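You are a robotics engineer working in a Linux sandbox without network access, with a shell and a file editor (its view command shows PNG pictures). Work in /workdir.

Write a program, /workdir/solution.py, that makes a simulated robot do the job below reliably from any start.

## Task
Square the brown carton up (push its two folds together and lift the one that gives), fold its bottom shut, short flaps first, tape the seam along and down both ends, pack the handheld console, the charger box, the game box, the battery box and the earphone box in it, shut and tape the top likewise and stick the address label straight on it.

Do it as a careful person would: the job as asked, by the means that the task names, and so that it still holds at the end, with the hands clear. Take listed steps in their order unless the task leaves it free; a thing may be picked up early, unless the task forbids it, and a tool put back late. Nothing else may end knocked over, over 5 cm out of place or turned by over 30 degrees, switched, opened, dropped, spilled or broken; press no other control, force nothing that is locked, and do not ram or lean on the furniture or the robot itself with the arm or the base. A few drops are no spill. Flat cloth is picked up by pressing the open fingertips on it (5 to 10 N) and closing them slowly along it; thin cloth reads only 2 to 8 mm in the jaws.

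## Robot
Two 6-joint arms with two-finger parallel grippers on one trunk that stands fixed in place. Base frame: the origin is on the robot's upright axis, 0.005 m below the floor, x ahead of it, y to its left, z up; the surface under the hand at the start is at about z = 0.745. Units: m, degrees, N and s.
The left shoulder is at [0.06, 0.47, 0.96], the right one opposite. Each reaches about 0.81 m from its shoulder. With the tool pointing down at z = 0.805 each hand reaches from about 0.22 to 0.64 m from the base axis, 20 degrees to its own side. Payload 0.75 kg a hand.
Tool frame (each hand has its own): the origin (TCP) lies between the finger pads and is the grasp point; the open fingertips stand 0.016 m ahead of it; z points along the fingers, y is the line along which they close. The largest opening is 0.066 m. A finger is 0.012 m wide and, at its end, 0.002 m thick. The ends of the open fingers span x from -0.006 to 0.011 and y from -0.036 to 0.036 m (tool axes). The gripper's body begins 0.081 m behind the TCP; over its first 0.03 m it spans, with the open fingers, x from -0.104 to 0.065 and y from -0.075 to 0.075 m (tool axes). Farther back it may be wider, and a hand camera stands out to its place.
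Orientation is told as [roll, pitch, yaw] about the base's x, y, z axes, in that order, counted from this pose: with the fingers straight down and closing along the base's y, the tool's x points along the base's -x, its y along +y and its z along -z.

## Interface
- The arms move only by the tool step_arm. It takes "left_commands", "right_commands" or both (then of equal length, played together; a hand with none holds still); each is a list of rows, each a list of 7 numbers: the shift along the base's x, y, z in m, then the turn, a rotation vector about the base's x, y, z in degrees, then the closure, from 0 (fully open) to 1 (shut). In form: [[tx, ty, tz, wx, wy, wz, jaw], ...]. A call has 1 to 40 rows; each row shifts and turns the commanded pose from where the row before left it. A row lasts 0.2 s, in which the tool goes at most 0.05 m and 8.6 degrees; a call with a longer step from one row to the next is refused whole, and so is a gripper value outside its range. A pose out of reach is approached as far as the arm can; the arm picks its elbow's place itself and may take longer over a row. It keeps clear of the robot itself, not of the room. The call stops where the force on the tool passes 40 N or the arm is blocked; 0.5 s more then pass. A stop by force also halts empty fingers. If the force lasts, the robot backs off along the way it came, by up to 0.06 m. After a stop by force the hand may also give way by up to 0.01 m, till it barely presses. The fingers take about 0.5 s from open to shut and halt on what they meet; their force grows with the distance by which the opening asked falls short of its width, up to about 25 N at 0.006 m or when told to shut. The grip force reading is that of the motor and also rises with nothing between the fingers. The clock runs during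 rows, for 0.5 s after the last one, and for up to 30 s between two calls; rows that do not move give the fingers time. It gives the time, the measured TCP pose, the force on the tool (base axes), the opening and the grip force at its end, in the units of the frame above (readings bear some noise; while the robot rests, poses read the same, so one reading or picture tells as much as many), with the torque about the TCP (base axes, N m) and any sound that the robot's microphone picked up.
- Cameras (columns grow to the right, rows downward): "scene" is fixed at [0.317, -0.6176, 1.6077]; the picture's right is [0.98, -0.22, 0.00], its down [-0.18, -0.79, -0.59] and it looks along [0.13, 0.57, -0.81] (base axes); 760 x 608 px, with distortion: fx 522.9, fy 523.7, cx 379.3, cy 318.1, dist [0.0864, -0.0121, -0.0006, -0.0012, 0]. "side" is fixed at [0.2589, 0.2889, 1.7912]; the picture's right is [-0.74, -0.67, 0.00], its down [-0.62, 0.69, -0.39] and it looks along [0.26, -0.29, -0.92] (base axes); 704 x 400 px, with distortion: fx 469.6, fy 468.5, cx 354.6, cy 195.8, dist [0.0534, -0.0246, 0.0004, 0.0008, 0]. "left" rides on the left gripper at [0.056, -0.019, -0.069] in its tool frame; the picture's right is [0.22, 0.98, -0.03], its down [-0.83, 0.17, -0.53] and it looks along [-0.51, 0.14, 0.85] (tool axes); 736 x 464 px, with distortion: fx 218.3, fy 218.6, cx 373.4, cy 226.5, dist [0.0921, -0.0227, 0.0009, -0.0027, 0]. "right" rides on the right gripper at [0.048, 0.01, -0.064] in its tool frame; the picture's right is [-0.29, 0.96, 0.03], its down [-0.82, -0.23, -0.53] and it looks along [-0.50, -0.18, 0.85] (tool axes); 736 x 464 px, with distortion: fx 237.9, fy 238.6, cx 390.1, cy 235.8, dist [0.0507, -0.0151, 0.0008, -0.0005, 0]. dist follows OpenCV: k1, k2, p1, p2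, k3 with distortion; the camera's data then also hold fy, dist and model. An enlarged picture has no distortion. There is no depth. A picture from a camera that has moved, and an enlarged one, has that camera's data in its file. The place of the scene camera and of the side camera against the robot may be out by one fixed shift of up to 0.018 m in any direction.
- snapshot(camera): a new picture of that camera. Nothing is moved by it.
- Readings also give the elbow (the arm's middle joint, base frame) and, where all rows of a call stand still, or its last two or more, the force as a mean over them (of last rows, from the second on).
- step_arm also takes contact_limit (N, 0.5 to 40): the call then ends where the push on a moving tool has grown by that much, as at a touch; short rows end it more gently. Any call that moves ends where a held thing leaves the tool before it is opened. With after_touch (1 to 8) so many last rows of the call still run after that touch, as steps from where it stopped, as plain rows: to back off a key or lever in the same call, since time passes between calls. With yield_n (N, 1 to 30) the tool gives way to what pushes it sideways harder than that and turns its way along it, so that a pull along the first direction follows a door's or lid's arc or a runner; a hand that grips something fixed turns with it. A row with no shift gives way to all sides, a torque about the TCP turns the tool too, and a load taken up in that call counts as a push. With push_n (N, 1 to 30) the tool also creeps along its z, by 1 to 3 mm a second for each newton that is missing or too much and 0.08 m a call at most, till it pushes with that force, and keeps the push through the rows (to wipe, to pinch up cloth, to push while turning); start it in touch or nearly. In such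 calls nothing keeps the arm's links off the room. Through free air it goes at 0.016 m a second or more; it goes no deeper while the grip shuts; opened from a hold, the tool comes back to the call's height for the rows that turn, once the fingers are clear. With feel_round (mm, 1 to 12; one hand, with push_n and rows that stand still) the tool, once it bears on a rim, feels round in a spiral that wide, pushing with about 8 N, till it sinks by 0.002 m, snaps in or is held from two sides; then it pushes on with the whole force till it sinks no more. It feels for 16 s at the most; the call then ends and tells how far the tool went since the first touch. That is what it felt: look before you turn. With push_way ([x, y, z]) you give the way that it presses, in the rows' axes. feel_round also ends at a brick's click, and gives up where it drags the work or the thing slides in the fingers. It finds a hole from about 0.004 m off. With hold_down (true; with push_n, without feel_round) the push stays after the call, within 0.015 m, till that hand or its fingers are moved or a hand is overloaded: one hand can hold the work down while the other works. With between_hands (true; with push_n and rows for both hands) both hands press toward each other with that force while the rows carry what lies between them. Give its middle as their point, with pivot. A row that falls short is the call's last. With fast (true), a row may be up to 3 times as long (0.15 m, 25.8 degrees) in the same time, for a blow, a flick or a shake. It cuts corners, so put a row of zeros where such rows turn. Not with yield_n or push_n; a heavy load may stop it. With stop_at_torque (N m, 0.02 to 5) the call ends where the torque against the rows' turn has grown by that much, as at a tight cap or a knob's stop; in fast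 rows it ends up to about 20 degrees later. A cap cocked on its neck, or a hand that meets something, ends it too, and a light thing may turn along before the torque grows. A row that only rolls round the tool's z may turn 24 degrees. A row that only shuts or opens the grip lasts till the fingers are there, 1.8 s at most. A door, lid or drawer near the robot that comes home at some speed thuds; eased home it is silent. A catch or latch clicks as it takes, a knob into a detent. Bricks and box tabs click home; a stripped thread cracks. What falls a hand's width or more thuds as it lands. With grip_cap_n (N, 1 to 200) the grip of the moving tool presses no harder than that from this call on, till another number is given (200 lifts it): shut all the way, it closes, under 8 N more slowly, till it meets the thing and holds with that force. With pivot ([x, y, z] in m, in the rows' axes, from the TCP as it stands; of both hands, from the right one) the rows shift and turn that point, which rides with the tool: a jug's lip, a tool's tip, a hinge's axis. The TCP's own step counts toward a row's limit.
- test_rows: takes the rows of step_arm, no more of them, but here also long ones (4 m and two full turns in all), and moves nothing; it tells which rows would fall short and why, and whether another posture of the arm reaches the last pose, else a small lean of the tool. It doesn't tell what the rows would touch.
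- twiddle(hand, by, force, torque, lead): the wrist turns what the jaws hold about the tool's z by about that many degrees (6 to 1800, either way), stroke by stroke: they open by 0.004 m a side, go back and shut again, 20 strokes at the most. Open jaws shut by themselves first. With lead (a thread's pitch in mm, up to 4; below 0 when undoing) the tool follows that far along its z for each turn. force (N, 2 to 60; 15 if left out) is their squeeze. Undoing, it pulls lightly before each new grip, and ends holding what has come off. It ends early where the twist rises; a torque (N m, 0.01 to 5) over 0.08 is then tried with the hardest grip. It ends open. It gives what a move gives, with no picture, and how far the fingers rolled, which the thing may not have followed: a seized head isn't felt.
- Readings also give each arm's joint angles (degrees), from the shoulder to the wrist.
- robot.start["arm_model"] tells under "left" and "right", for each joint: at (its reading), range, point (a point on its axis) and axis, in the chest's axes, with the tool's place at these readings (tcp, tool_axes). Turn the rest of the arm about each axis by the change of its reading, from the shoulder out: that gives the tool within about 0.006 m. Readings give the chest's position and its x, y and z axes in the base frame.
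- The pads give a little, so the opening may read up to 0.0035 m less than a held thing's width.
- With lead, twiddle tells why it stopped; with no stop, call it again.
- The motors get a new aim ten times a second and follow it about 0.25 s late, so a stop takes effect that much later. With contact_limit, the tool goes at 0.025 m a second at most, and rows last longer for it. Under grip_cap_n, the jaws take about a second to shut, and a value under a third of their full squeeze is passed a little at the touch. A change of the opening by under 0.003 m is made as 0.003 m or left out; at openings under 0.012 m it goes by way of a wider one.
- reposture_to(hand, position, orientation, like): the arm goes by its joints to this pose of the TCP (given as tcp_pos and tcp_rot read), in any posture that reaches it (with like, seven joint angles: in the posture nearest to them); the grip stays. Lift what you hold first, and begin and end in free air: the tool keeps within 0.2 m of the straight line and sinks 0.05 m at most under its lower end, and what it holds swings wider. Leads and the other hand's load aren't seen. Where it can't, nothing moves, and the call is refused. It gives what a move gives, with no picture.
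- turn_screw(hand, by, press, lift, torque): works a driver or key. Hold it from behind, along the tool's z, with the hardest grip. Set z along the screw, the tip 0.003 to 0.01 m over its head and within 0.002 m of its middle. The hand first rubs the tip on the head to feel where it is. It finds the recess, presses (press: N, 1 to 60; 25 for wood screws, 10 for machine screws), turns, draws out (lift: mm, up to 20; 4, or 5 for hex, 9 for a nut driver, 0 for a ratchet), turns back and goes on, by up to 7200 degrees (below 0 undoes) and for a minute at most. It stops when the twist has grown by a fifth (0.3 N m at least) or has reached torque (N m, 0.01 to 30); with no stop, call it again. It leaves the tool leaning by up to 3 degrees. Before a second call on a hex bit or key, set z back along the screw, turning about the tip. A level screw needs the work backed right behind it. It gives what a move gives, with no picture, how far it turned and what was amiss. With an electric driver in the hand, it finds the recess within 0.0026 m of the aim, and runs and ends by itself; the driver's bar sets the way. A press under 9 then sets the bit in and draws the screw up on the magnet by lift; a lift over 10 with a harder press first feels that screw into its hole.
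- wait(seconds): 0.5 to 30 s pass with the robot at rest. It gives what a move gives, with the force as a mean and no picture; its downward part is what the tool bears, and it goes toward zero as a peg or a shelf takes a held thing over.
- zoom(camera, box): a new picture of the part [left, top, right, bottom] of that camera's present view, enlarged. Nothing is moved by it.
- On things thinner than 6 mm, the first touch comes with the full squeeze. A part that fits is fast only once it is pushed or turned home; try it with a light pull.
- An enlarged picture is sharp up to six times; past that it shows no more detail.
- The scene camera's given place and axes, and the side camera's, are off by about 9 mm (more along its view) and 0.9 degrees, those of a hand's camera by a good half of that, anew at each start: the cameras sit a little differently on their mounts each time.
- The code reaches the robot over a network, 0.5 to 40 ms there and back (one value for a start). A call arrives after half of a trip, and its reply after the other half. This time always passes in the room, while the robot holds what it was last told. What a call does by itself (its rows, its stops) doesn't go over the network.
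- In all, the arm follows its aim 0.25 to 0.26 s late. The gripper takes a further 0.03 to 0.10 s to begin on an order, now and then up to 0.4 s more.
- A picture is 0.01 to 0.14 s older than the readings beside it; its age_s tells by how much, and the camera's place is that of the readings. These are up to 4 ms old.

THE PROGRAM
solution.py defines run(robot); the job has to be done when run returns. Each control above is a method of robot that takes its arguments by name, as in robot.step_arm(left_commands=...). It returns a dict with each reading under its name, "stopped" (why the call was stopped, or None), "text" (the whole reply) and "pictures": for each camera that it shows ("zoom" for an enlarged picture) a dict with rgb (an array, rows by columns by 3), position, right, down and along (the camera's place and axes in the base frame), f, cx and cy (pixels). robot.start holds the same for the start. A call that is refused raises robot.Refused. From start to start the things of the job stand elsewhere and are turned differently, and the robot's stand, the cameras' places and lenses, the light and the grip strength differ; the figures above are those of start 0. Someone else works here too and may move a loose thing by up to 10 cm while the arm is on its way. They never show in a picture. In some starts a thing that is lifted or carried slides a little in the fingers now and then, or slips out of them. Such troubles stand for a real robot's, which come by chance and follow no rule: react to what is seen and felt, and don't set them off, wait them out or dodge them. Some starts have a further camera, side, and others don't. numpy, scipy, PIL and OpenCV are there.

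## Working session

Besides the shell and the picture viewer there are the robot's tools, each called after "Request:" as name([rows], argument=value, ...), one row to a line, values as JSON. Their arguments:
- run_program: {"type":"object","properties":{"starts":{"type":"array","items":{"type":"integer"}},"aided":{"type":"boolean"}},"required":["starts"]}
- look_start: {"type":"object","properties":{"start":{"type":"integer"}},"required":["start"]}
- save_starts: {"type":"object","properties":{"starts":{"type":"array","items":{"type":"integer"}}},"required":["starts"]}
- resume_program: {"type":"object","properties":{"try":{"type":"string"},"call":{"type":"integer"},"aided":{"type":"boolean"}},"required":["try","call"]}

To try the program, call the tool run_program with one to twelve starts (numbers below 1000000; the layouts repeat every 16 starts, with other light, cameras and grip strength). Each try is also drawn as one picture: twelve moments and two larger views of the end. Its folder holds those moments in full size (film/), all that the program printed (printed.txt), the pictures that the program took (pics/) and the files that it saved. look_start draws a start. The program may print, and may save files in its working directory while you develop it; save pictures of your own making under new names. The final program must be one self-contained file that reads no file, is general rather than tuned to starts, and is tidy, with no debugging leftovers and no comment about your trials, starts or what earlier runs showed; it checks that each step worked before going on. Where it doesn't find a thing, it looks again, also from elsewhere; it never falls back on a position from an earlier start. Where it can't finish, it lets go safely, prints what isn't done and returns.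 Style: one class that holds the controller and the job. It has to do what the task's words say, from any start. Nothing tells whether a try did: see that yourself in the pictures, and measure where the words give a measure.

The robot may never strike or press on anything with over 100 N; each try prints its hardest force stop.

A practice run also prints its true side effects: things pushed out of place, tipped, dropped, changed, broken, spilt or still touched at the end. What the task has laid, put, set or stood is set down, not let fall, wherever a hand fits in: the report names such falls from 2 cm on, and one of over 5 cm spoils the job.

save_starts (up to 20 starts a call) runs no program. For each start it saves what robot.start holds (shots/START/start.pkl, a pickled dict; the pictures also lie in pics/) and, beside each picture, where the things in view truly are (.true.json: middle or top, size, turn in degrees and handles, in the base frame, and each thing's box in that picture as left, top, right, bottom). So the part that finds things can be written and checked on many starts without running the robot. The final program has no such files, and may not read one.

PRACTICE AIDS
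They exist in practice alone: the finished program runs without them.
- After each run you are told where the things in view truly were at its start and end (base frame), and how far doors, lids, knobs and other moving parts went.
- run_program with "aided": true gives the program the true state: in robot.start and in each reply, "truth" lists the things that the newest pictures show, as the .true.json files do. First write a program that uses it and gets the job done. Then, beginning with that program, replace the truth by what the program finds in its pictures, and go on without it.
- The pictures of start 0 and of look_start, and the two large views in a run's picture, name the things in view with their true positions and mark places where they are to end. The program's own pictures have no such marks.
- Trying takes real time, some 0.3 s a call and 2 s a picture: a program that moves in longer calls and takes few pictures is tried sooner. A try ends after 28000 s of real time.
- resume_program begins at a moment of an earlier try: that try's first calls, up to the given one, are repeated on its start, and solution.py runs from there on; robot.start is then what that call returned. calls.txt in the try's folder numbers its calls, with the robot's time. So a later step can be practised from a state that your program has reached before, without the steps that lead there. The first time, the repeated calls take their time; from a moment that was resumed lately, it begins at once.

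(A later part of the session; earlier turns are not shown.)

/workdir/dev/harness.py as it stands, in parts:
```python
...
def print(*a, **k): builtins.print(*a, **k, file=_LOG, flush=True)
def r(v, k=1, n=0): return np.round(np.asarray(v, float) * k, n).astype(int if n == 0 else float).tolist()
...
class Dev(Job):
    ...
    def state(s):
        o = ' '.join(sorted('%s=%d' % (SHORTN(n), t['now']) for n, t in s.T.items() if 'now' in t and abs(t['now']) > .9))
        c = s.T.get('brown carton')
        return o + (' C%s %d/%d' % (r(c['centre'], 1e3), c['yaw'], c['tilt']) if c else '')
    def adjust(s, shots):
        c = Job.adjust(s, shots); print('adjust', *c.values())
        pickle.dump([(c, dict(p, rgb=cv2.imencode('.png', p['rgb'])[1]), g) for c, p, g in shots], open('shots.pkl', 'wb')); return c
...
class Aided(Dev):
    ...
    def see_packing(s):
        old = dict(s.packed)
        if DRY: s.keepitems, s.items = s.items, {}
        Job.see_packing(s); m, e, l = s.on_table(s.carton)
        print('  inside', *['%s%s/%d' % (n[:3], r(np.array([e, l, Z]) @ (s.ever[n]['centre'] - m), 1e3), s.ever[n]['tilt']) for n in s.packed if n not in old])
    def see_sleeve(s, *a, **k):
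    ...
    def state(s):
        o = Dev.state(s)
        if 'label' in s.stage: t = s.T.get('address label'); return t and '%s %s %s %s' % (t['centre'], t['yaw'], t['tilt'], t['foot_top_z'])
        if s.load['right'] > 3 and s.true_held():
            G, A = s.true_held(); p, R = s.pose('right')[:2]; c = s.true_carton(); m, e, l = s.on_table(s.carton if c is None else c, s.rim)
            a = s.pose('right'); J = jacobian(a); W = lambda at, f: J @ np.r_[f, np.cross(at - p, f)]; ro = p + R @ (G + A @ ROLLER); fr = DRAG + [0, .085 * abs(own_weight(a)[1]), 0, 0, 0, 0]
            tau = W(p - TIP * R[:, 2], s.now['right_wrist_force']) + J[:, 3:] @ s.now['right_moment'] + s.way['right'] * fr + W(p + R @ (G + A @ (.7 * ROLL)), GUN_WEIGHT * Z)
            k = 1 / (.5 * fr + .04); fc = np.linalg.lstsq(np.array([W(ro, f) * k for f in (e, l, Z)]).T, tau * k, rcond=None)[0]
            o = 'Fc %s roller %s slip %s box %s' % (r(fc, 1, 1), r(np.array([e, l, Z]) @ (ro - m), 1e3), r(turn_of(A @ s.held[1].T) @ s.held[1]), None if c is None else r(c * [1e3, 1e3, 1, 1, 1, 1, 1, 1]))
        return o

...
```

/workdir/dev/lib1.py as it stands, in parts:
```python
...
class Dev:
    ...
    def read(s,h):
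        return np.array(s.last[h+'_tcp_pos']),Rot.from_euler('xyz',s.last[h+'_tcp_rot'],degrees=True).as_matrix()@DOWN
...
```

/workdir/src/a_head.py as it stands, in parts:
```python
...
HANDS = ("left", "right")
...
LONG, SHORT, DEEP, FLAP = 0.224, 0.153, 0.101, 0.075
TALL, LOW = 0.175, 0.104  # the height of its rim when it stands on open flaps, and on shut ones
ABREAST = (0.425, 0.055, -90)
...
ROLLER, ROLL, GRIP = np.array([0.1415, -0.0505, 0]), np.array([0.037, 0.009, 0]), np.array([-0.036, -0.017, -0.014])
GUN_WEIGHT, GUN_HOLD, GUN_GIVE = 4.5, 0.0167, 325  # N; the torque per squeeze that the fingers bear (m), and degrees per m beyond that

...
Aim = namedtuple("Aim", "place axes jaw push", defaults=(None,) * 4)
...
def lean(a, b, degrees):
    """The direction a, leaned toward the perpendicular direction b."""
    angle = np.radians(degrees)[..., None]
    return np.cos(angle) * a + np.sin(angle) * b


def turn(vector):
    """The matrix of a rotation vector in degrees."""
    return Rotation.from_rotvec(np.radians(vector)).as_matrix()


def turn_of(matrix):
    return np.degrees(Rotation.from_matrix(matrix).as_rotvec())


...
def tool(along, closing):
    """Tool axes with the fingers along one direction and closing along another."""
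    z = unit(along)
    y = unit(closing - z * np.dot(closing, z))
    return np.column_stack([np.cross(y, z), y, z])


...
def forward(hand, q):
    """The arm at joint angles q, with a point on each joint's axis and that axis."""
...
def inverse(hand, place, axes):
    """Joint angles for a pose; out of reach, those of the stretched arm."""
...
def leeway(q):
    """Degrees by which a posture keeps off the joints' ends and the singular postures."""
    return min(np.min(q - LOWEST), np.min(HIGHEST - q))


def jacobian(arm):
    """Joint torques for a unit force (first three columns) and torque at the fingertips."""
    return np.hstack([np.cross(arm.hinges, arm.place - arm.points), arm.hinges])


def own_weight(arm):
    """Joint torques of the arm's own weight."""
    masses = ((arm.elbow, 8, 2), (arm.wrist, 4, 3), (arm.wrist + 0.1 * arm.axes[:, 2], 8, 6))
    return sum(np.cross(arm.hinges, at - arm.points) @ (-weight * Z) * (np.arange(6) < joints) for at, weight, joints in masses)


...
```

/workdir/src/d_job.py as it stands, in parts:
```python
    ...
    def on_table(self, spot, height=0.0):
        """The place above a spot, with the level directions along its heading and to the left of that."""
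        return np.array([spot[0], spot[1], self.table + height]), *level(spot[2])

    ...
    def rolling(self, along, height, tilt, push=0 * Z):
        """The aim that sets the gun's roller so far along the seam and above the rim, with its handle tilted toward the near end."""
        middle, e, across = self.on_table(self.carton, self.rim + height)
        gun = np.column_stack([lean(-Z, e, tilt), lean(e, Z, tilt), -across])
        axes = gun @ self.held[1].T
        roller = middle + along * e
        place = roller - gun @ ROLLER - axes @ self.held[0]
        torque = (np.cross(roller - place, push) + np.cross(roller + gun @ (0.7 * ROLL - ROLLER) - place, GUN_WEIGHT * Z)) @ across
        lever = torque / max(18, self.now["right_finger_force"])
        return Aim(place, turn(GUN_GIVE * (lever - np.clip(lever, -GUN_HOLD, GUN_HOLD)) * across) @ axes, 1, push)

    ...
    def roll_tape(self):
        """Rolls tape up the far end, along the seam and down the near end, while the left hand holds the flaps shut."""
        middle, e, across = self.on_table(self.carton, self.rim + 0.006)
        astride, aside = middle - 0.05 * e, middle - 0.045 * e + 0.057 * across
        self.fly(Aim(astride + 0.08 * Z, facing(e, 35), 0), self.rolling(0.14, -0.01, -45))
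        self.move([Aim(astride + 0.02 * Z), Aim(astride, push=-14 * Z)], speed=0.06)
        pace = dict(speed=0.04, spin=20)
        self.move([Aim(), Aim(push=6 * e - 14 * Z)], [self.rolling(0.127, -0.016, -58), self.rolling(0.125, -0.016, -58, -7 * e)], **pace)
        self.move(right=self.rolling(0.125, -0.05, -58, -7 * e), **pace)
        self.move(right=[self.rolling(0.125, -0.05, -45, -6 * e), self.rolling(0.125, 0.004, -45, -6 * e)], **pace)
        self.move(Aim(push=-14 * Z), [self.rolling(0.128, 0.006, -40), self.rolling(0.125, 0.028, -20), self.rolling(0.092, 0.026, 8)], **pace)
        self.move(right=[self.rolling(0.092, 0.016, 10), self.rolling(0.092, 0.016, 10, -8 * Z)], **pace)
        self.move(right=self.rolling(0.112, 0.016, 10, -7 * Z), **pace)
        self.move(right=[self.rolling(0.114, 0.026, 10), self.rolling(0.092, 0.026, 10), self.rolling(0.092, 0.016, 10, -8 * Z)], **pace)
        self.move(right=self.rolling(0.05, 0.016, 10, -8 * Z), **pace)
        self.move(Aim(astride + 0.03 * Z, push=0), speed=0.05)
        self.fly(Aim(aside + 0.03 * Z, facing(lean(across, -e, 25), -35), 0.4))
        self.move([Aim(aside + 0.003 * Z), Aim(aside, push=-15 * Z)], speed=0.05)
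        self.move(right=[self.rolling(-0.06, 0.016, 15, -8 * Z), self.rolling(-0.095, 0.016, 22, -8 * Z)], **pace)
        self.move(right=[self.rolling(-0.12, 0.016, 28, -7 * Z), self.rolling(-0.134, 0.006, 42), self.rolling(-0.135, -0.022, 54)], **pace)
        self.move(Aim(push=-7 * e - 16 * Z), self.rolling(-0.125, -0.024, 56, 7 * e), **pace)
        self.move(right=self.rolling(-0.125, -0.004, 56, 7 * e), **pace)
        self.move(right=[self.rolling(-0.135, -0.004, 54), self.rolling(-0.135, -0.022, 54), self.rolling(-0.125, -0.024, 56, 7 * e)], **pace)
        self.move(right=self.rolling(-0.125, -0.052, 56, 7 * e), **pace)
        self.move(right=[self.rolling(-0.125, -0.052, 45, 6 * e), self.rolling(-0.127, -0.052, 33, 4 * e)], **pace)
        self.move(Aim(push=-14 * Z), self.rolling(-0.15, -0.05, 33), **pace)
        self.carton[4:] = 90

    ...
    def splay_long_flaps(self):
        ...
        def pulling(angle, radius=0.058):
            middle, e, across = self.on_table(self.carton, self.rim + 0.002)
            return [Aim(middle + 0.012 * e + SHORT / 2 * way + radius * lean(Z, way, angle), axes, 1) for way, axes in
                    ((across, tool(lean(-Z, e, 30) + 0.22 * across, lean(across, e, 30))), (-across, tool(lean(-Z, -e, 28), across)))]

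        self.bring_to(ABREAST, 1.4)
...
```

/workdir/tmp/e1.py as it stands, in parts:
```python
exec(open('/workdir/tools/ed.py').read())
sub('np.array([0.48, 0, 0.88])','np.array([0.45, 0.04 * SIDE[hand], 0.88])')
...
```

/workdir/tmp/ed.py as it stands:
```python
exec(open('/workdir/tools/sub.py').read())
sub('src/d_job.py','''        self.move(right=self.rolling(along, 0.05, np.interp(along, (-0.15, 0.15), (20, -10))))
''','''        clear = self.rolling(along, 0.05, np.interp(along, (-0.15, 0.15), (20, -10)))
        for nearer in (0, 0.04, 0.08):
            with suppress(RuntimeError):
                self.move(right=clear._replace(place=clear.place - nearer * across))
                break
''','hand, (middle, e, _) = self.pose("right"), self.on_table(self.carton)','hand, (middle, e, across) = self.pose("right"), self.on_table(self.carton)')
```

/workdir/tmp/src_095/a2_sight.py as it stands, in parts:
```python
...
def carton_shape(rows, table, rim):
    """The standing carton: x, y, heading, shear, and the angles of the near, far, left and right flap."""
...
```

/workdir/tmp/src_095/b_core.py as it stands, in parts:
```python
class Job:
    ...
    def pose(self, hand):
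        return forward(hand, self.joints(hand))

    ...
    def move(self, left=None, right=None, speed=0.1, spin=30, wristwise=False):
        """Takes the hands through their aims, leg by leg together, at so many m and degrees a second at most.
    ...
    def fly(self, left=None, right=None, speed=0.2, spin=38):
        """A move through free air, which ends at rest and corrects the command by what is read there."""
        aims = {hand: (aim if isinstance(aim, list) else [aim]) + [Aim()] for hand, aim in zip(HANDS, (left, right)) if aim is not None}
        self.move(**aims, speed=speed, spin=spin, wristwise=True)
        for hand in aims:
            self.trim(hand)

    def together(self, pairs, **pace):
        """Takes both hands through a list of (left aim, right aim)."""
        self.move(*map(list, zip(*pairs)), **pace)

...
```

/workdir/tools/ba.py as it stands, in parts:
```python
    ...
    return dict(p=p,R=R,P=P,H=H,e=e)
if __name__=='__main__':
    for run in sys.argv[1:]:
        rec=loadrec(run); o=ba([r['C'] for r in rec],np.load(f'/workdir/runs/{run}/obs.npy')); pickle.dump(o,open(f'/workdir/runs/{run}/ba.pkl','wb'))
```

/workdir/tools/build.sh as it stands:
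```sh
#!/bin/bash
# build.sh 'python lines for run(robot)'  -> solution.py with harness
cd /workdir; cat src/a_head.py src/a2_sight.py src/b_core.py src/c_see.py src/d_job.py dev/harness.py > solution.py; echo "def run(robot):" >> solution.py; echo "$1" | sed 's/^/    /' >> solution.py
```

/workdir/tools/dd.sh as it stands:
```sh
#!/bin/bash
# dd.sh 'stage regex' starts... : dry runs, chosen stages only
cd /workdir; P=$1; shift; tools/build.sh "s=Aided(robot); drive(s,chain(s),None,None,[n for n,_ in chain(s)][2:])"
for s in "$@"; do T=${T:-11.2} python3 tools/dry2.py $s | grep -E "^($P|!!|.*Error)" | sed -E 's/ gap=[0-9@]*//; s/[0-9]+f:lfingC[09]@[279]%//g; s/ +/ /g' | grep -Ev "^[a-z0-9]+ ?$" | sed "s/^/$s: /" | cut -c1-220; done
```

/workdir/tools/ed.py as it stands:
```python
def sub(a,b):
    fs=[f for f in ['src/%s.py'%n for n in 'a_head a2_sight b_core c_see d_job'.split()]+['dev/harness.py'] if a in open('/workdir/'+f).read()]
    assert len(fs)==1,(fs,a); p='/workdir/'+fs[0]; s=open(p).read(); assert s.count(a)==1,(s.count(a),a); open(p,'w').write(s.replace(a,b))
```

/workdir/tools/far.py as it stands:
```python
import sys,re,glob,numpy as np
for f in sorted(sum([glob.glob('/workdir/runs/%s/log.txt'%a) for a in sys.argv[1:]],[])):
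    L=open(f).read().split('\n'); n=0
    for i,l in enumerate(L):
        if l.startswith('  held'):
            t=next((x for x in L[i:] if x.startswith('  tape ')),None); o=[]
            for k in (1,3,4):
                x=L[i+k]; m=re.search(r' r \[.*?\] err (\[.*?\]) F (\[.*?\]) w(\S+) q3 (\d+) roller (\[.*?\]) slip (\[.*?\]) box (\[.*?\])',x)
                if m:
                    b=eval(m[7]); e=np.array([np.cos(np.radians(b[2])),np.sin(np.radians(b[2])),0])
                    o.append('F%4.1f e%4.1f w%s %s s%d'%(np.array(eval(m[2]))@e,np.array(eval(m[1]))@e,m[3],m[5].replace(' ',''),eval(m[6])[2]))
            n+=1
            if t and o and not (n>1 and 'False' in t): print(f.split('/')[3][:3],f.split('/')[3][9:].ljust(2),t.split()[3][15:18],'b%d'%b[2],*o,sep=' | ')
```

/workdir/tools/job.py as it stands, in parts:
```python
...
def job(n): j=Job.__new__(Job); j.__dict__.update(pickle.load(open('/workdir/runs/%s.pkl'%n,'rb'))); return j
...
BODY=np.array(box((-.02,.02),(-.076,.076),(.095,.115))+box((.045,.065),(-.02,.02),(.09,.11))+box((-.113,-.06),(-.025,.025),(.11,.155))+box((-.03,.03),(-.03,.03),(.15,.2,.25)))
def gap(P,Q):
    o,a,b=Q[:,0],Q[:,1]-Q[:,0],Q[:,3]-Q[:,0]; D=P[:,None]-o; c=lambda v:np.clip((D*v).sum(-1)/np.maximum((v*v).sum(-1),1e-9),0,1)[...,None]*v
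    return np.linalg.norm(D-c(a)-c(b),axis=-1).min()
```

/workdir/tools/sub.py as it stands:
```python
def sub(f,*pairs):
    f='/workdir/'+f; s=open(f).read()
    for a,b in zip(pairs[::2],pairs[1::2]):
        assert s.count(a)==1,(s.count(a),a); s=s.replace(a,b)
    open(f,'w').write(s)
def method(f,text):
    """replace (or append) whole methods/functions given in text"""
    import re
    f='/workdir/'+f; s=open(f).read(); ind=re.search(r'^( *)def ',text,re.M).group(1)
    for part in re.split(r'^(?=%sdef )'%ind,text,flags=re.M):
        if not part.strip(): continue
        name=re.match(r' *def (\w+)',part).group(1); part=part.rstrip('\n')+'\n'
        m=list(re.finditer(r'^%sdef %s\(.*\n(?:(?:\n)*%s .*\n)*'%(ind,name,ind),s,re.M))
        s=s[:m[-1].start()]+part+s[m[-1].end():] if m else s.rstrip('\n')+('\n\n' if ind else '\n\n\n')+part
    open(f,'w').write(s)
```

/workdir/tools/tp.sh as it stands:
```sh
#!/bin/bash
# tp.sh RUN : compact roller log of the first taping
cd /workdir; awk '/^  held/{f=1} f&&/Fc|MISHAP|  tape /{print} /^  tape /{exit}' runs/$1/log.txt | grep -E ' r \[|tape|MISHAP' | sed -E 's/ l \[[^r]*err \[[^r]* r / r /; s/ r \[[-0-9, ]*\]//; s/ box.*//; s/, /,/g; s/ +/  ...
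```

```bash
cd /workdir && python3 - <<'EOF'
exec(open('tools/ed.py').read())
sub("""self.rolling(-0.134, 0.006, 42), self.rolling(-0.135, -0.022, 54)], **pace)
        self.move(Aim(push=-7 * e - 16 * Z), self.rolling(-0.125, -0.024, 56, 7 * e), **pace)
        self.move(right=self.rolling(-0.125, -0.004, 56, 7 * e), **pace)
        self.move(right=[self.rolling(-0.135, -0.004, 54), self.rolling(-0.135, -0.022, 54), self.rolling(-0.125, -0.024, 56, 7 * e)], **pace)
        self.move(right=self.rolling(-0.125, -0.052, 56, 7 * e), **pace)
""","""self.rolling(-0.134, 0.006, 42), self.rolling(-0.135, -0.022, 54)], **pace)
        self.move(Aim(push=-7 * e - 16 * Z), self.rolling(-0.125, -0.024, 56, 7 * e), **pace)
        self.move(right=self.rolling(-0.125, -0.004, 56, 7 * e), **pace)
        self.move(right=[self.rolling(-0.135, -0.004, 54), self.rolling(-0.135, -0.018, 60), self.rolling(-0.125, -0.02, 64, 7 * e)], **pace)
        self.move(right=self.rolling(-0.125, -0.052, 64, 7 * e), **pace)
""")
sub("""turn(GUN_GIVE * (lever - np.clip(lever, -GUN_HOLD, GUN_HOLD)) * across) @ axes, 1, push)""","""turn(np.interp(abs(lever), (0.0167, 0.054), (0, 12)) * np.sign(lever) * across) @ axes, 1, push)""")
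sub("""        lever = torque / max(18, self.now["right_finger_force"])
""","""        lever = torque / max(18, self.now["right_finger_force"])  # a long one pries the fingers apart, so the hand has to turn farther
""")
sub("""GUN_WEIGHT, GUN_HOLD, GUN_GIVE = 4.5, 0.0167, 325  # N; the torque per squeeze that the fingers bear (m), and degrees per m beyond that""","""GUN_WEIGHT = 4.5  # N""")
h=open('dev/harness.py').read()
i=h.index("            a = s.pose('right'); J = jacobian(a)"); j=h.index("        return o\n\ndef drive")
h=h[:i]+"""            o = 'roller %s slip %s box %s' % (r(np.array([e, l, Z]) @ (p + R @ (G + A @ ROLLER) - m), 1e3), r(turn_of(A @ s.held[1].T) @ s.held[1]), None if c is None else r(c * [1e3, 1e3, 1, 1, 1, 1, 1, 1]))\n"""+h[j:]
open('dev/harness.py','w').write(h)
EOF
sed -i 's#f&&/Fc|#f\&\&/roller|#; s#; s/ F \\\[\[-0-9,\]\*\\\]//##' tools/tp.sh; cat tools/tp.sh | tail -1; cat tools/dry2.py | cut -c1-260
```

```text
cd /workdir; awk '/^  held/{f=1} f&&/roller|MISHAP|  tape /{print} /^  tape /{exit}' runs/$1/log.txt | grep -E ' r \[|tape|MISHAP' | sed -E 's/ l \[[^r]*err \[[^r]* r / r /; s/ r \[[-0-9, ]*\]//; s/ box.*//; s/, /,/g; s/ +/ /g' | head -${2:-40}
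"""kinematic dry run of solution.py (new structure): dry2.py start ; prints per stage the tightest figures"""
import sys,os,glob,runpy,pickle,json,numpy as np
os.environ['DRY']='1'; os.chdir('/workdir/tmp'); G={'__name__':'sol'}; exec(compile(open('/workdir/solution.py').read(),'/workdir/solution.py','exec'),G); globals().update({k:v for k,v in G.items() if k not in('print','__name__')})
st=pickle.load(open(f'/workdir/shots/{sys.argv[1]}/start.pkl','rb'))
T={t['name']:t for f in glob.glob(f'/workdir/shots/{sys.argv[1]}/pics/*.true.json') for t in json.load(open(f))['things']}
box=lambda x,y,z:[[a,b,-c] for a in np.linspace(*x,3) for b in np.linspace(*y,5) for c in z]
BODY=np.array(box((-.02,.02),(-.076,.076),(.095,.115))+box((.045,.065),(-.02,.02),(.09,.11))+box((-.113,-.06),(-.025,.025),(.11,.155))+box((-.03,.03),(-.03,.03),(.15,.2,.25)))
S={}; J=[]
class R:
    class Refused(Exception): pass
    t=0; start=dict(st,truth=list(T.values()))
    def out(s):
        o=dict(st,truth=list(T.values()),time=s.t,pictures=dict(st['pictures'],zoom=st['pictures']['scene']))
        for h in HANDS:
            if J:
                j=J[0]; a=forward(h,j.goal[h]-j.offset[h]); o[h+'_tcp_pos']=a.place-TIP*a.axes[:,2]; o[h+'_tcp_rot']=Rotation.from_matrix(a.axes@DOWN).as_euler('xyz',degrees=True); o[h+'_width']=getattr(j,'expect',0) or .066*(1-j.jaw[h])
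        return o
    def step_arm(s,**k): s.t+=.2*max(len(v) for v in k.values() if isinstance(v,list))+.5; return s.out()
    def __getattr__(s,n): return lambda **k:s.out()
play=Job.play
def fingers(w): return np.array([[x*(.005+.32*t),s*(w/2+y),-t] for t in np.linspace(0,.08,9) for x in(-1,1) for s in(-1,1) for y in(.09*t,.002+.4*t)])
def gap(P,Q):
    o,a,b=Q[:,0],Q[:,1]-Q[:,0],Q[:,3]-Q[:,0]; D=P[:,None]-o; c=lambda v:np.clip((D*v).sum(-1)/np.maximum((v*v).sum(-1),1e-9),0,1)[...,None]*v
    d=np.linalg.norm(D-c(a)-c(b),axis=-1); return d.min()
def shoulder(j,h,q,push):
    a=forward(h,q); return (own_weight(a)-jacobian(a)[:,:3]@(push+j.load[h]*Z))[1]
def things(j):
    o={}
    if j.table is None: return o
    o['C']=(sleeve_shape(np.r_[j.sleeve,j.table][None],j.rim) if not j.upright else carton_shape(j.carton[None],j.table,j.rim))[1][0]
    o['F']=rigid_shape(feeder_body(),j.label[None])[1][0][1:]
    if not j.load['right']: o['G']=rigid_shape(gun_body(),j.gun[None])[1][0]
    I=[item_shape(it[None],n,j.table)[1][0] for n,it in j.items.items() if n not in j.packed]
    if I and j.stage!='pack': o['I']=np.vstack(I)
    return o
def spy(j,paths,*a,**k):
    J[:]=[j]; d=S.setdefault(j.stage,{})
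    def low(k,v):
        if k not in d or v<d[k][0]: d[k]=(round(float(v)),j.n+1)
    O=things(j); flying=any(f.name=='fly' for f in traceback.extract_stack()); near={}
    for h,p in paths.items():
        qs=[j.goal[h]]+[s[0] for s in p]
        for i in range(len(p)):
            for f in (.33,.67,1):
                A=forward(h,qs[i]+f*(qs[i+1]-qs[i]))
                for part,pts in [('body',BODY)]+[('fing',fingers(.066*(1-p[i][1])))]*flying:
                    for n,Q in O.items(): k_=h[0]+part+n; near[k_]=min(near.get(k_,(1e9,)),(round(1e3*gap(A.place+pts@A.axes.T,Q)),round(100*(i+f)/len(p))))
    near={n:v for n,v in near.items() if v[0]<int(os.environ.get('GAP',12)) and not (n.endswith('C') and j.stage[:4] in('shor','pack','spla','long','slid') and not os.environ.get('ALL'))}
    for h,p in paths.items():
        qs=[j.goal[h]]+[s[0] for s in p]; Ts=[(shoulder(j,h,s[0],s[2]),round(100*(i+1)/len(p))) for i,s in enumerate(p) if s[0][1]<qs[i][1]-.02]
        if Ts and max(Ts)[0]>float(os.environ.get('T',10.4)): near[h[0]+'T']=(10*max(Ts)[0],max(Ts)[1])
    if near: d.setdefault('near',[]).append('%d%s:'%(j.n+1,'f'*flying)+','.join('%s%d@%d%%'%(n,*v) for n,v in near.items()))
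    for i in range(max(map(len,paths.values()))):
        P={}
        for h in HANDS:
            q=paths[h][min(i,len(paths[h])-1)][0] if h in paths else j.goal[h]; A=forward(h,q); P[h]=A.place+BODY@A.axes.T
            low(h[0]+'q3',q[2]); low(h[0]+'q5',q[4]); low(h[0]+'lim',min((q-LOWEST)[[0,1,3,5]].min(),(HIGHEST-q).min())); low(h[0]+'z',1e3*(P[h][:,2]-np.where(P[h][:,0]<.205,.833,j.table or .74)).min())
        low('gap',1e3*np.linalg.norm(P['left'][:,None]-P['right'],axis=2).min())
    if str(j.n+1) in sys.argv[2:]:
        for h,p in paths.items():
            for s in p[::max(1,len(p)//8)]+p[-1:]: print(j.n+1,h,s[0].round().astype(int),forward(h,s[0]).place.round(3),forward(h,s[0]).wrist.round(3))
    try: play(j,paths,*a,**k)
    except RuntimeError as e:
        print('!!',j.stage,j.n+1,e)
        for h,p in paths.items():
            if h in str(e): print(np.round([j.goal[h]]+[s[0] for s in p][::max(1,len(p)//8)]+[p[-1][0]]).astype(int).tolist())
            j.goal[h],j.jaw[h],j.push[h]=p[-1]
        j.call('wait')
Job.play=spy; Dev.save=lambda s,t:None
rb=R(); run(rb)
for k,d in S.items(): print(k,*d.pop('near',[]),' '.join('%s=%d@%d'%(n,*v) for n,v in d.items() if v[0]<{'q3':52,'q5':22,'lim':10,'z':50,'ap':70}[n[1:]]))
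print('t',round(rb.t)); os.system('grep -A12 -E "Traceback|File" /workdir/tmp/log.txt')
```

```bash
cd /workdir && T=10.6 tools/dd.sh 'tape' 10 15 12 4 3 13; T=11.2 python3 tools/dry2.py 0 | grep -o '^[a-z0-9]* \|gap=[0-9@]*' | tr '\n' ' '; echo; awk '/^== splay/{f=1} /^== items/{exit} f' runs/095_start0/log.txt | cut -c1-200 | head -12; grep -h "other arm" runs/095_start0/log.txt | cut -c1-400 | head -1
```

```text
10: tape1 65:rT110@8% 66:rT108@3% 77:rT109@100% 78:rT108@8% 80:rT109@8% rq5=15@87
10: tape2 228:rT111@8% 229:rT110@3% 240:rT109@100% 241:rT109@8% 243:rT110@8% rq5=15@237 rlim=9@227 rz=0@242
15: tape1 65:rT111@8% 66:rT109@3% 77:rT110@100% 78:rT108@8% 80:rT110@8% rq5=18@87
15: tape2 216:rT111@8% 217:rT110@3% 228:rT110@100% 229:rT110@8% 231:rT110@8% rq5=16@221 rlim=9@215 rz=6@230
12: tape1 74:rT114@8% 75:rT111@3% 86:rT112@100% 87:rT111@8% 89:rT112@8% rq3=51@99 rq5=20@79 rz=44@64
12: tape2 237:rT114@8% 238:rT113@3% 249:rT113@100% 250:rT113@8% 252:rT113@8% rq5=17@242 rlim=7@236 rz=5@227
4: tape1 65:rT111@8% 66:rT108@3% 77:rT109@100% 78:rT108@8% 80:rT109@8% rq5=20@74 rlim=6@57
4: tape2 228:rT111@8% 229:rT110@3% 240:rT110@100% 241:rT109@8% 243:rT110@8% rq5=17@237 rlim=8@220 rz=11@242
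3: tape1 74:rT111@8% 75:rT108@3% 86:rT109@100% 87:rT108@8% 89:rT109@8% rq5=20@79 rz=47@97
3: tape2 233:rbodyF11@100% 234:rbodyF11@6% 243:rT111@8% 244:rT110@3% 255:rT110@100% 256:rT109@8% 258:rT110@8% 264:rbodyF11@100% 265:rbodyF11@8% rq5=17@251 rz=5@265
13: tape1 62:rT111@8% 63:rT108@3% 74:rT109@100% 75:rT108@8% 77:rT109@8% rq5=18@52
13: tape2 225:rT111@8% 226:rT110@3% 237:rT110@100% 238:rT109@8% 240:rT110@8% rq5=16@233 rz=6@239
table  open  square  gap=48@19 stand  short1  gap=43@36 slide1  long1  gap=29@45 tape1  gap=41@77 flip  splay  gap=1@115 items  pack  short2  gap=43@208 slide3  long2  gap=29@217 tape2  gap=39@240 label  gap=25@276 tidy  t  
== splay call 265 t 442 cpu 37
  !! 266 ['left hand out of reach, approached as far as the arm can: row 22 (row 22: the arm would meet the other arm; short by 0.006 m and 1.0 degrees)']
   266 l [469, 46, 957] err [-3, 4, 2] F [0, 0, -1] w0.0/20 q3 74 r [377, 43, 954] err [1, 2, -1] F [1, 1, 0] w0.0/19 q3 61 backT=1 backW=90 frontB=90 leftW=89 rightW=89 C[503, 56, 798] -89/90
  MISHAP 266 the arms were stopped: left hand out of reach, approached as far as the arm can: row 22 (row 22: the arm would meet the other arm; short by 0.006 m and 1.0 degrees)
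   266 l [469, 46, 957] err [0, 0, 0] F [-9, 8, -5] w0.0/20 q3 74 r [377, 43, 954] err [0, 0, 0] F [-8, -12, -5] w0.0/19 q3 60 backT=1 backW=90 frontB=90 leftW=89 rightW=89 C[503, 56, 798] -89/90
   269 l [468, 45, 957] err [0, -1, 0] F [-1, 2, -3] w11.0/0 q3 74 backT=1 backW=90 frontB=90 leftW=89 rightW=89 C[503, 56, 798] -89/90
   270 l [469, 50, 1029] err [3, -5, 7] F [0, 1, -1] w11.0/0 q3 67 backB=90 backT=1 backW=90 leftW=89 rightW=89 C[503, 56, 798] -89/90
   271 r [377, 43, 954] err [0, 0, 0] F [1, 2, -2] w11.0/0 q3 60 backB=90 backT=1 backW=90 leftW=89 rightW=89 C[503, 56, 798] -89/90
   272 r [377, 36, 1027] err [1, 3, 8] F [0, -1, -3] w11.0/0 q3 51 backT=1 backW=90 frontB=90 leftW=89 rightW=89 C[503, 56, 798] -89/90
   273 l [340, 220, 1056] err [0, -1, 3] F [-1, 1, -2] w66.0/0 q3 91 r [323, -155, 1065] err [1, 2, 1] F [0, 1, 0] w65.8/0 q3 86 backT=1 backW=90 leftB=89 leftW=89 rightW=89 C[503, 56, 798] -89/90
  carton [423, 54, -89, -1, 0, 2, -2, 6] err [-3, 0, 1, -1, 0, 2, -1, 5] [0.18] #32
  !! 278 ['left hand out of reach, approached as far as the arm can: row 22 (row 22: the arm would meet the other arm; short by 0.004 m and 1.0 degrees)']
  !! 266 ['left hand out of reach, approached as far as the arm can: row 22 (row 22: the arm would meet the other arm; short by 0.006 m and 1.0 degrees)']
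```

```bash
cd /workdir && python3 - <<'EOF'
exec(open('tools/ed.py').read())
sub("""self.rolling(-0.135, -0.018, 60), self.rolling(-0.125, -0.02, 64, 7 * e)], **pace)
        self.move(right=self.rolling(-0.125, -0.052, 64, 7 * e), **pace)""","""self.rolling(-0.135, -0.018, 56), self.rolling(-0.125, -0.02, 58, 7 * e)], **pace)
        self.move(right=self.rolling(-0.125, -0.05, 58, 7 * e), **pace)""")
EOF
T=10.6 tools/dd.sh 'tape' 12 13; sed -i 's/, -58/, -45/g' solution.py; T=10.2 python3 tools/dry2.py 12 | grep '^tape' | cut -c1-200
```

```text
12: tape1 74:rT114@8% 75:rT111@3% 86:rT112@100% 87:rT111@9% 89:rT111@10% rq3=51@99 rq5=20@79 rz=44@64
12: tape2 237:rT114@8% 238:rT113@3% 249:rT113@100% 250:rT113@9% 252:rT111@10% rq5=17@242 rlim=7@236 rz=5@227
13: tape1 62:rT111@8% 63:rT108@3% 74:rT109@100% 75:rT108@9% 77:rT107@10% rq5=18@52
13: tape2 225:rT111@8% 226:rT110@3% 237:rT110@100% 238:rT109@9% 240:rT108@10% rq5=16@233 rz=28@239
tape1 72:rT111@20% 74:rT113@100% 75:rT111@3% 81f:lfingC0@9% 86:rT112@100% 87:rT111@9% 89:rT111@10% 92f:lfingC9@7% rq3=51@99 rq5=20@79 rz=44@64 gap=41@80
tape2 235:rT114@20% 237:rT113@100% 238:rT113@3% 244f:lfingC0@9% 249:rT113@100% 250:rT113@9% 252:rT111@10% 253:rT104@100% 254:rT103@17% 255f:lfingC9@7% rq5=17@242 rz=5@227 gap=39@243
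```

```bash
cd /workdir && cat tools/job.py | cut -c1-250; grep -n "def splay_long_flaps" -A14 tmp/src_087/d_job.py | cut -c1-220; grep -n "^def tool" -A6 src/a_head.py; grep -n "^def leeway" -A5 src/a_head.py; ls -t tmp/*.py | head -8
```

```text
"""exec: job('RUN/stage') gives an offline Job"""
import pickle
exec(''.join(open('/workdir/src/%s.py'%n).read() for n in 'a_head a2_sight b_core c_see d_job'.split()))
np.set_printoptions(precision=3,suppress=True,linewidth=220)
def job(n): j=Job.__new__(Job); j.__dict__.update(pickle.load(open('/workdir/runs/%s.pkl'%n,'rb'))); return j
box=lambda x,y,z:[[a,b,-c] for a in np.linspace(*x,3) for b in np.linspace(*y,9) for c in z]
BODY=np.array(box((-.02,.02),(-.076,.076),(.095,.115))+box((.045,.065),(-.02,.02),(.09,.11))+box((-.113,-.06),(-.025,.025),(.11,.155))+box((-.03,.03),(-.03,.03),(.15,.2,.25)))
def gap(P,Q):
    o,a,b=Q[:,0],Q[:,1]-Q[:,0],Q[:,3]-Q[:,0]; D=P[:,None]-o; c=lambda v:np.clip((D*v).sum(-1)/np.maximum((v*v).sum(-1),1e-9),0,1)[...,None]*v
    return np.linalg.norm(D-c(a)-c(b),axis=-1).min()
338:    def splay_long_flaps(self):
339-        """Bends the long flaps far out, to make room for the hand."""
340-        middle, e, across = self.on_table(self.carton, self.rim + 0.002)
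341-
342-        def pulling(angle, radius=0.058):
343-            return [Aim(middle + SHORT / 2 * way + radius * lean(Z, way, angle), tool(lean(-Z, side * e, 40) + out * way, across), 1)
344-                    for way, side, out in ((across, 1, 0.15), (-across, -1, 0))]
345-
346-        self.fly(*pulling(-15, 0.11))
347-        self.together([pulling(angle) for angle in range(-25, 116, 14)], speed=0.08)
348-        self.call("wait", seconds=8)
349-        self.together([pulling(angle) for angle in (100, 70, 40)] + [pulling(20, 0.12)])
350-        self.carton[6:] = -65
351-
352-    def grasp_height(self, name):
96:def tool(along, closing):
97-    """Tool axes with the fingers along one direction and closing along another."""
98-    z = unit(along)
99-    y = unit(closing - z * np.dot(closing, z))
100-    return np.column_stack([np.cross(y, z), y, z])
101-
102-
154:def leeway(q):
155-    """Degrees by which a posture keeps off the joints' ends and the singular postures."""
156-    return min(np.min(q - LOWEST), np.min(HIGHEST - q))
157-
158-
159-def jacobian(arm):
tmp/y6.py
tmp/e1.py
tmp/y5.py
tmp/y3.py
tmp/y4.py
tmp/y2.py
tmp/y1.py
tmp/ed.py
```

```bash
cd /workdir && cat > tmp/sp.py <<'EOF'
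exec(open('/workdir/tools/job.py').read())
from scipy.optimize import differential_evolution
j=job('095_start0/splay'); j.load={h:0 for h in HANDS}
def fingers(w): return np.array([[x*(.005+.32*t),s*(w/2+y),-t] for t in (.04,.06,.08) for x in(-1,1) for s in(-1,1) for y in(.002+.4*t,)])
def ev(p,show=False):
    al,ar,tl,tr,sl,sr,ol,orr=p; W={}
    def low(k,v): W[k]=min(W.get(k,1e9),v)
    for d in ((.015,.015,5),(-.015,-.015,5),(.015,-.015,-5),(-.015,.015,-5),(-.015,-.015,-5),(.015,-.015,5)):
        c=np.r_[np.add(ABREAST,d),0,0,0,0,0]; m,e,ac=j.on_table(c,LOW+.002)
        for ang,rad in ((-15,.11),(-25,.058),(30,.058),(80,.058),(112,.058),(20,.12)):
            c[6:]=-max(ang,0); Q=carton_shape(c[None],j.table,LOW)[1][0]; P={}
            for h,way,a,t,s,o,sd in (('left',ac,al,tl,sl,ol,1),('right',-ac,ar,tr,sr,orr,-1)):
                ax=tool(lean(-Z,sd*e,t)+o*way,lean(ac,e,s)); pl=m+a/1e3*e+SHORT/2*way+rad*lean(Z,way,ang); q=inverse(h,pl,ax); A=forward(h,q); P[h]=pl+BODY@ax.T
                low(h[0]+'lee',leeway(q)*2.5); low(h[0]+'q3',(q[2]-38)*3); low(h[0]+'C',1e3*gap(P[h],Q)*1.5); low(h[0]+'T',(11.4-own_weight(A)[1])*30)
                low(h[0]+'z',1e3*(P[h][:,2]-np.where(P[h][:,0]<.215,.833,.74)).min())
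            low('gap',1e3*np.linalg.norm(P['left'][:,None]-P['right'],axis=2).min()*.8)
    if show: print(np.round(p,2),{k:int(v) for k,v in W.items()})
    return -min(W.values())+.02*(abs(sl)+abs(sr))+.05*(abs(al)+abs(ar))
ev([12,12,30,28,30,0,.22,0],1); ev([0,0,40,40,0,0,.15,0],1); ev([-10,30,30,28,30,0,.22,0],1)
r=differential_evolution(ev,[(-50,30),(-20,50),(15,50),(15,50),(-35,35),(-35,35),(0,.35),(-.3,.3)],popsize=6,maxiter=25,seed=1,polish=False); ev(r.x,1)
EOF
time python3 tmp/sp.py
```

```text
[12.   12.   30.   28.   30.    0.    0.22  0.  ] {'llee': 5, 'lq3': -41, 'lC': 37, 'lT': 51, 'lz': 129, 'rlee': 49, 'rq3': 30, 'rC': 44, 'rT': 79, 'rz': 68, 'gap': 1}
[ 0.    0.   40.   40.    0.    0.    0.15  0.  ] {'llee': 25, 'lq3': 4, 'lC': 6, 'lT': 55, 'lz': 111, 'rlee': 23, 'rq3': 68, 'rC': 35, 'rT': 86, 'rz': 53, 'gap': 34}
[-10.    30.    30.    28.    30.     0.     0.22   0.  ] {'llee': 30, 'lq3': -4, 'lC': 9, 'lT': 57, 'lz': 129, 'rlee': 50, 'rq3': 50, 'rC': 17, 'rT': 87, 'rz': 68, 'gap': 1}
[  2.05  46.03  30.6   30.28  12.7  -17.76   0.33  -0.14] {'llee': 37, 'lq3': 24, 'lC': 23, 'lT': 61, 'lz': 124, 'rlee': 22, 'rq3': 97, 'rC': 22, 'rT': 104, 'rz': 47, 'gap': 22}
real	2m16.143s
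user	1m50.804s
sys	0m25.494s
```

```bash
cd /workdir && nproc && python3 - <<'EOF'
s=open('tmp/sp.py').read()
s=s.replace("al,ar,tl,tr,sl,sr,ol,orr=p; W={}","al,tl,tr,sl,sr,ol,orr=p; ar=al+8; W={}").replace("((-15,.11),(-25,.058)","((-11,.11),(-21,.058)")
s=s[:s.index("ev([12,12")]+"""
if __name__=='__main__':
    ev([8,30,28,30,0,.22,0],1)
    for seed in (1,2):
        r=differential_evolution(ev,[(-30,40),(15,50),(15,50),(-35,35),(-35,35),(0,.35),(-.3,.3)],popsize=7,maxiter=25,seed=seed,polish=False,workers=-1,updating='deferred'); ev(r.x,1)
"""
open('tmp/sp.py','w').write(s)
EOF
time OMP_NUM_THREADS=1 OPENBLAS_NUM_THREADS=1 python3 tmp/sp.py
```

```text
2
[ 8.   30.   28.   30.    0.    0.22  0.  ] {'llee': 13, 'lq3': -32, 'lC': 33, 'lT': 52, 'lz': 129, 'rlee': 49, 'rq3': 42, 'rC': 38, 'rT': 83, 'rz': 68, 'gap': 8}
[  4.49  30.94  31.87 -11.24  -0.     0.34  -0.1 ] {'llee': 38, 'lq3': 26, 'lC': 20, 'lT': 61, 'lz': 120, 'rlee': 28, 'rq3': 74, 'rC': 28, 'rT': 91, 'rz': 57, 'gap': 21}
[ 11.92  32.39  39.61  12.94 -20.76   0.34   0.02] {'llee': 36, 'lq3': 23, 'lC': 21, 'lT': 59, 'lz': 121, 'rlee': 25, 'rq3': 86, 'rC': 26, 'rT': 93, 'rz': 42, 'gap': 21}
real	2m35.891s
user	3m40.488s
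sys	0m56.003s
```

```bash
cd /workdir && python3 - <<'EOF'
__name__='x'
exec(open('tmp/sp.py').read().replace("ar=al+8","ar=al"))
ev([6,32,32,0,0,.33,-.1],1); ev([6,32,33,-10,0,.33,-.1],1); ev([6,33,34,0,0,.3,-.1],1)
exec(open('tools/ed.py').read())
sub("""            return [Aim(middle + 0.012 * e + SHORT / 2 * way + radius * lean(Z, way, angle), axes, 1) for way, axes in
                    ((across, tool(lean(-Z, e, 30) + 0.22 * across, lean(across, e, 30))), (-across, tool(lean(-Z, -e, 28), across)))]
""","""            return [Aim(middle + 0.006 * e + SHORT / 2 * way + radius * lean(Z, way, angle), tool(lean(-Z, side * e, 33) + out * across, across), 1)
                    for way, side, out in ((across, 1, 0.32), (-across, -1, 0.1))]
""")
sub("""        self.fly(*pulling(-15, 0.11))
        self.together([pulling(angle) for angle in np.linspace(-25, 112, 11)], speed=0.08)""","""        self.fly(*pulling(-12, 0.11))
        self.together([pulling(angle) for angle in np.linspace(-22, 112, 11)], speed=0.08)""")
EOF
tools/dd.sh splay 0 4;  python3 tools/dry2.py 0 | grep '^splay'
```

```text
[ 6.   32.   32.    0.    0.    0.33 -0.1 ] {'llee': 37, 'lq3': 25, 'lC': 18, 'lT': 61, 'lz': 119, 'rlee': 29, 'rq3': 69, 'rC': 38, 'rT': 88, 'rz': 57, 'gap': 23}
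[  6.    32.    33.   -10.     0.     0.33  -0.1 ] {'llee': 37, 'lq3': 25, 'lC': 19, 'lT': 61, 'lz': 119, 'rlee': 26, 'rq3': 73, 'rC': 35, 'rT': 89, 'rz': 55, 'gap': 20}
[ 6.  33.  34.   0.   0.   0.3 -0.1] {'llee': 35, 'lq3': 20, 'lC': 17, 'lT': 59, 'lz': 118, 'rlee': 22, 'rq3': 76, 'rC': 33, 'rT': 90, 'rz': 54, 'gap': 27}
splay gap=28@115
```

```bash
cd /workdir && sed -i "s/for n in s.packed if n not in old\])/for n in s.packed if n not in old and n in s.ever])/" dev/harness.py && tools/dd.sh nothing
```

```text
(no output)
```

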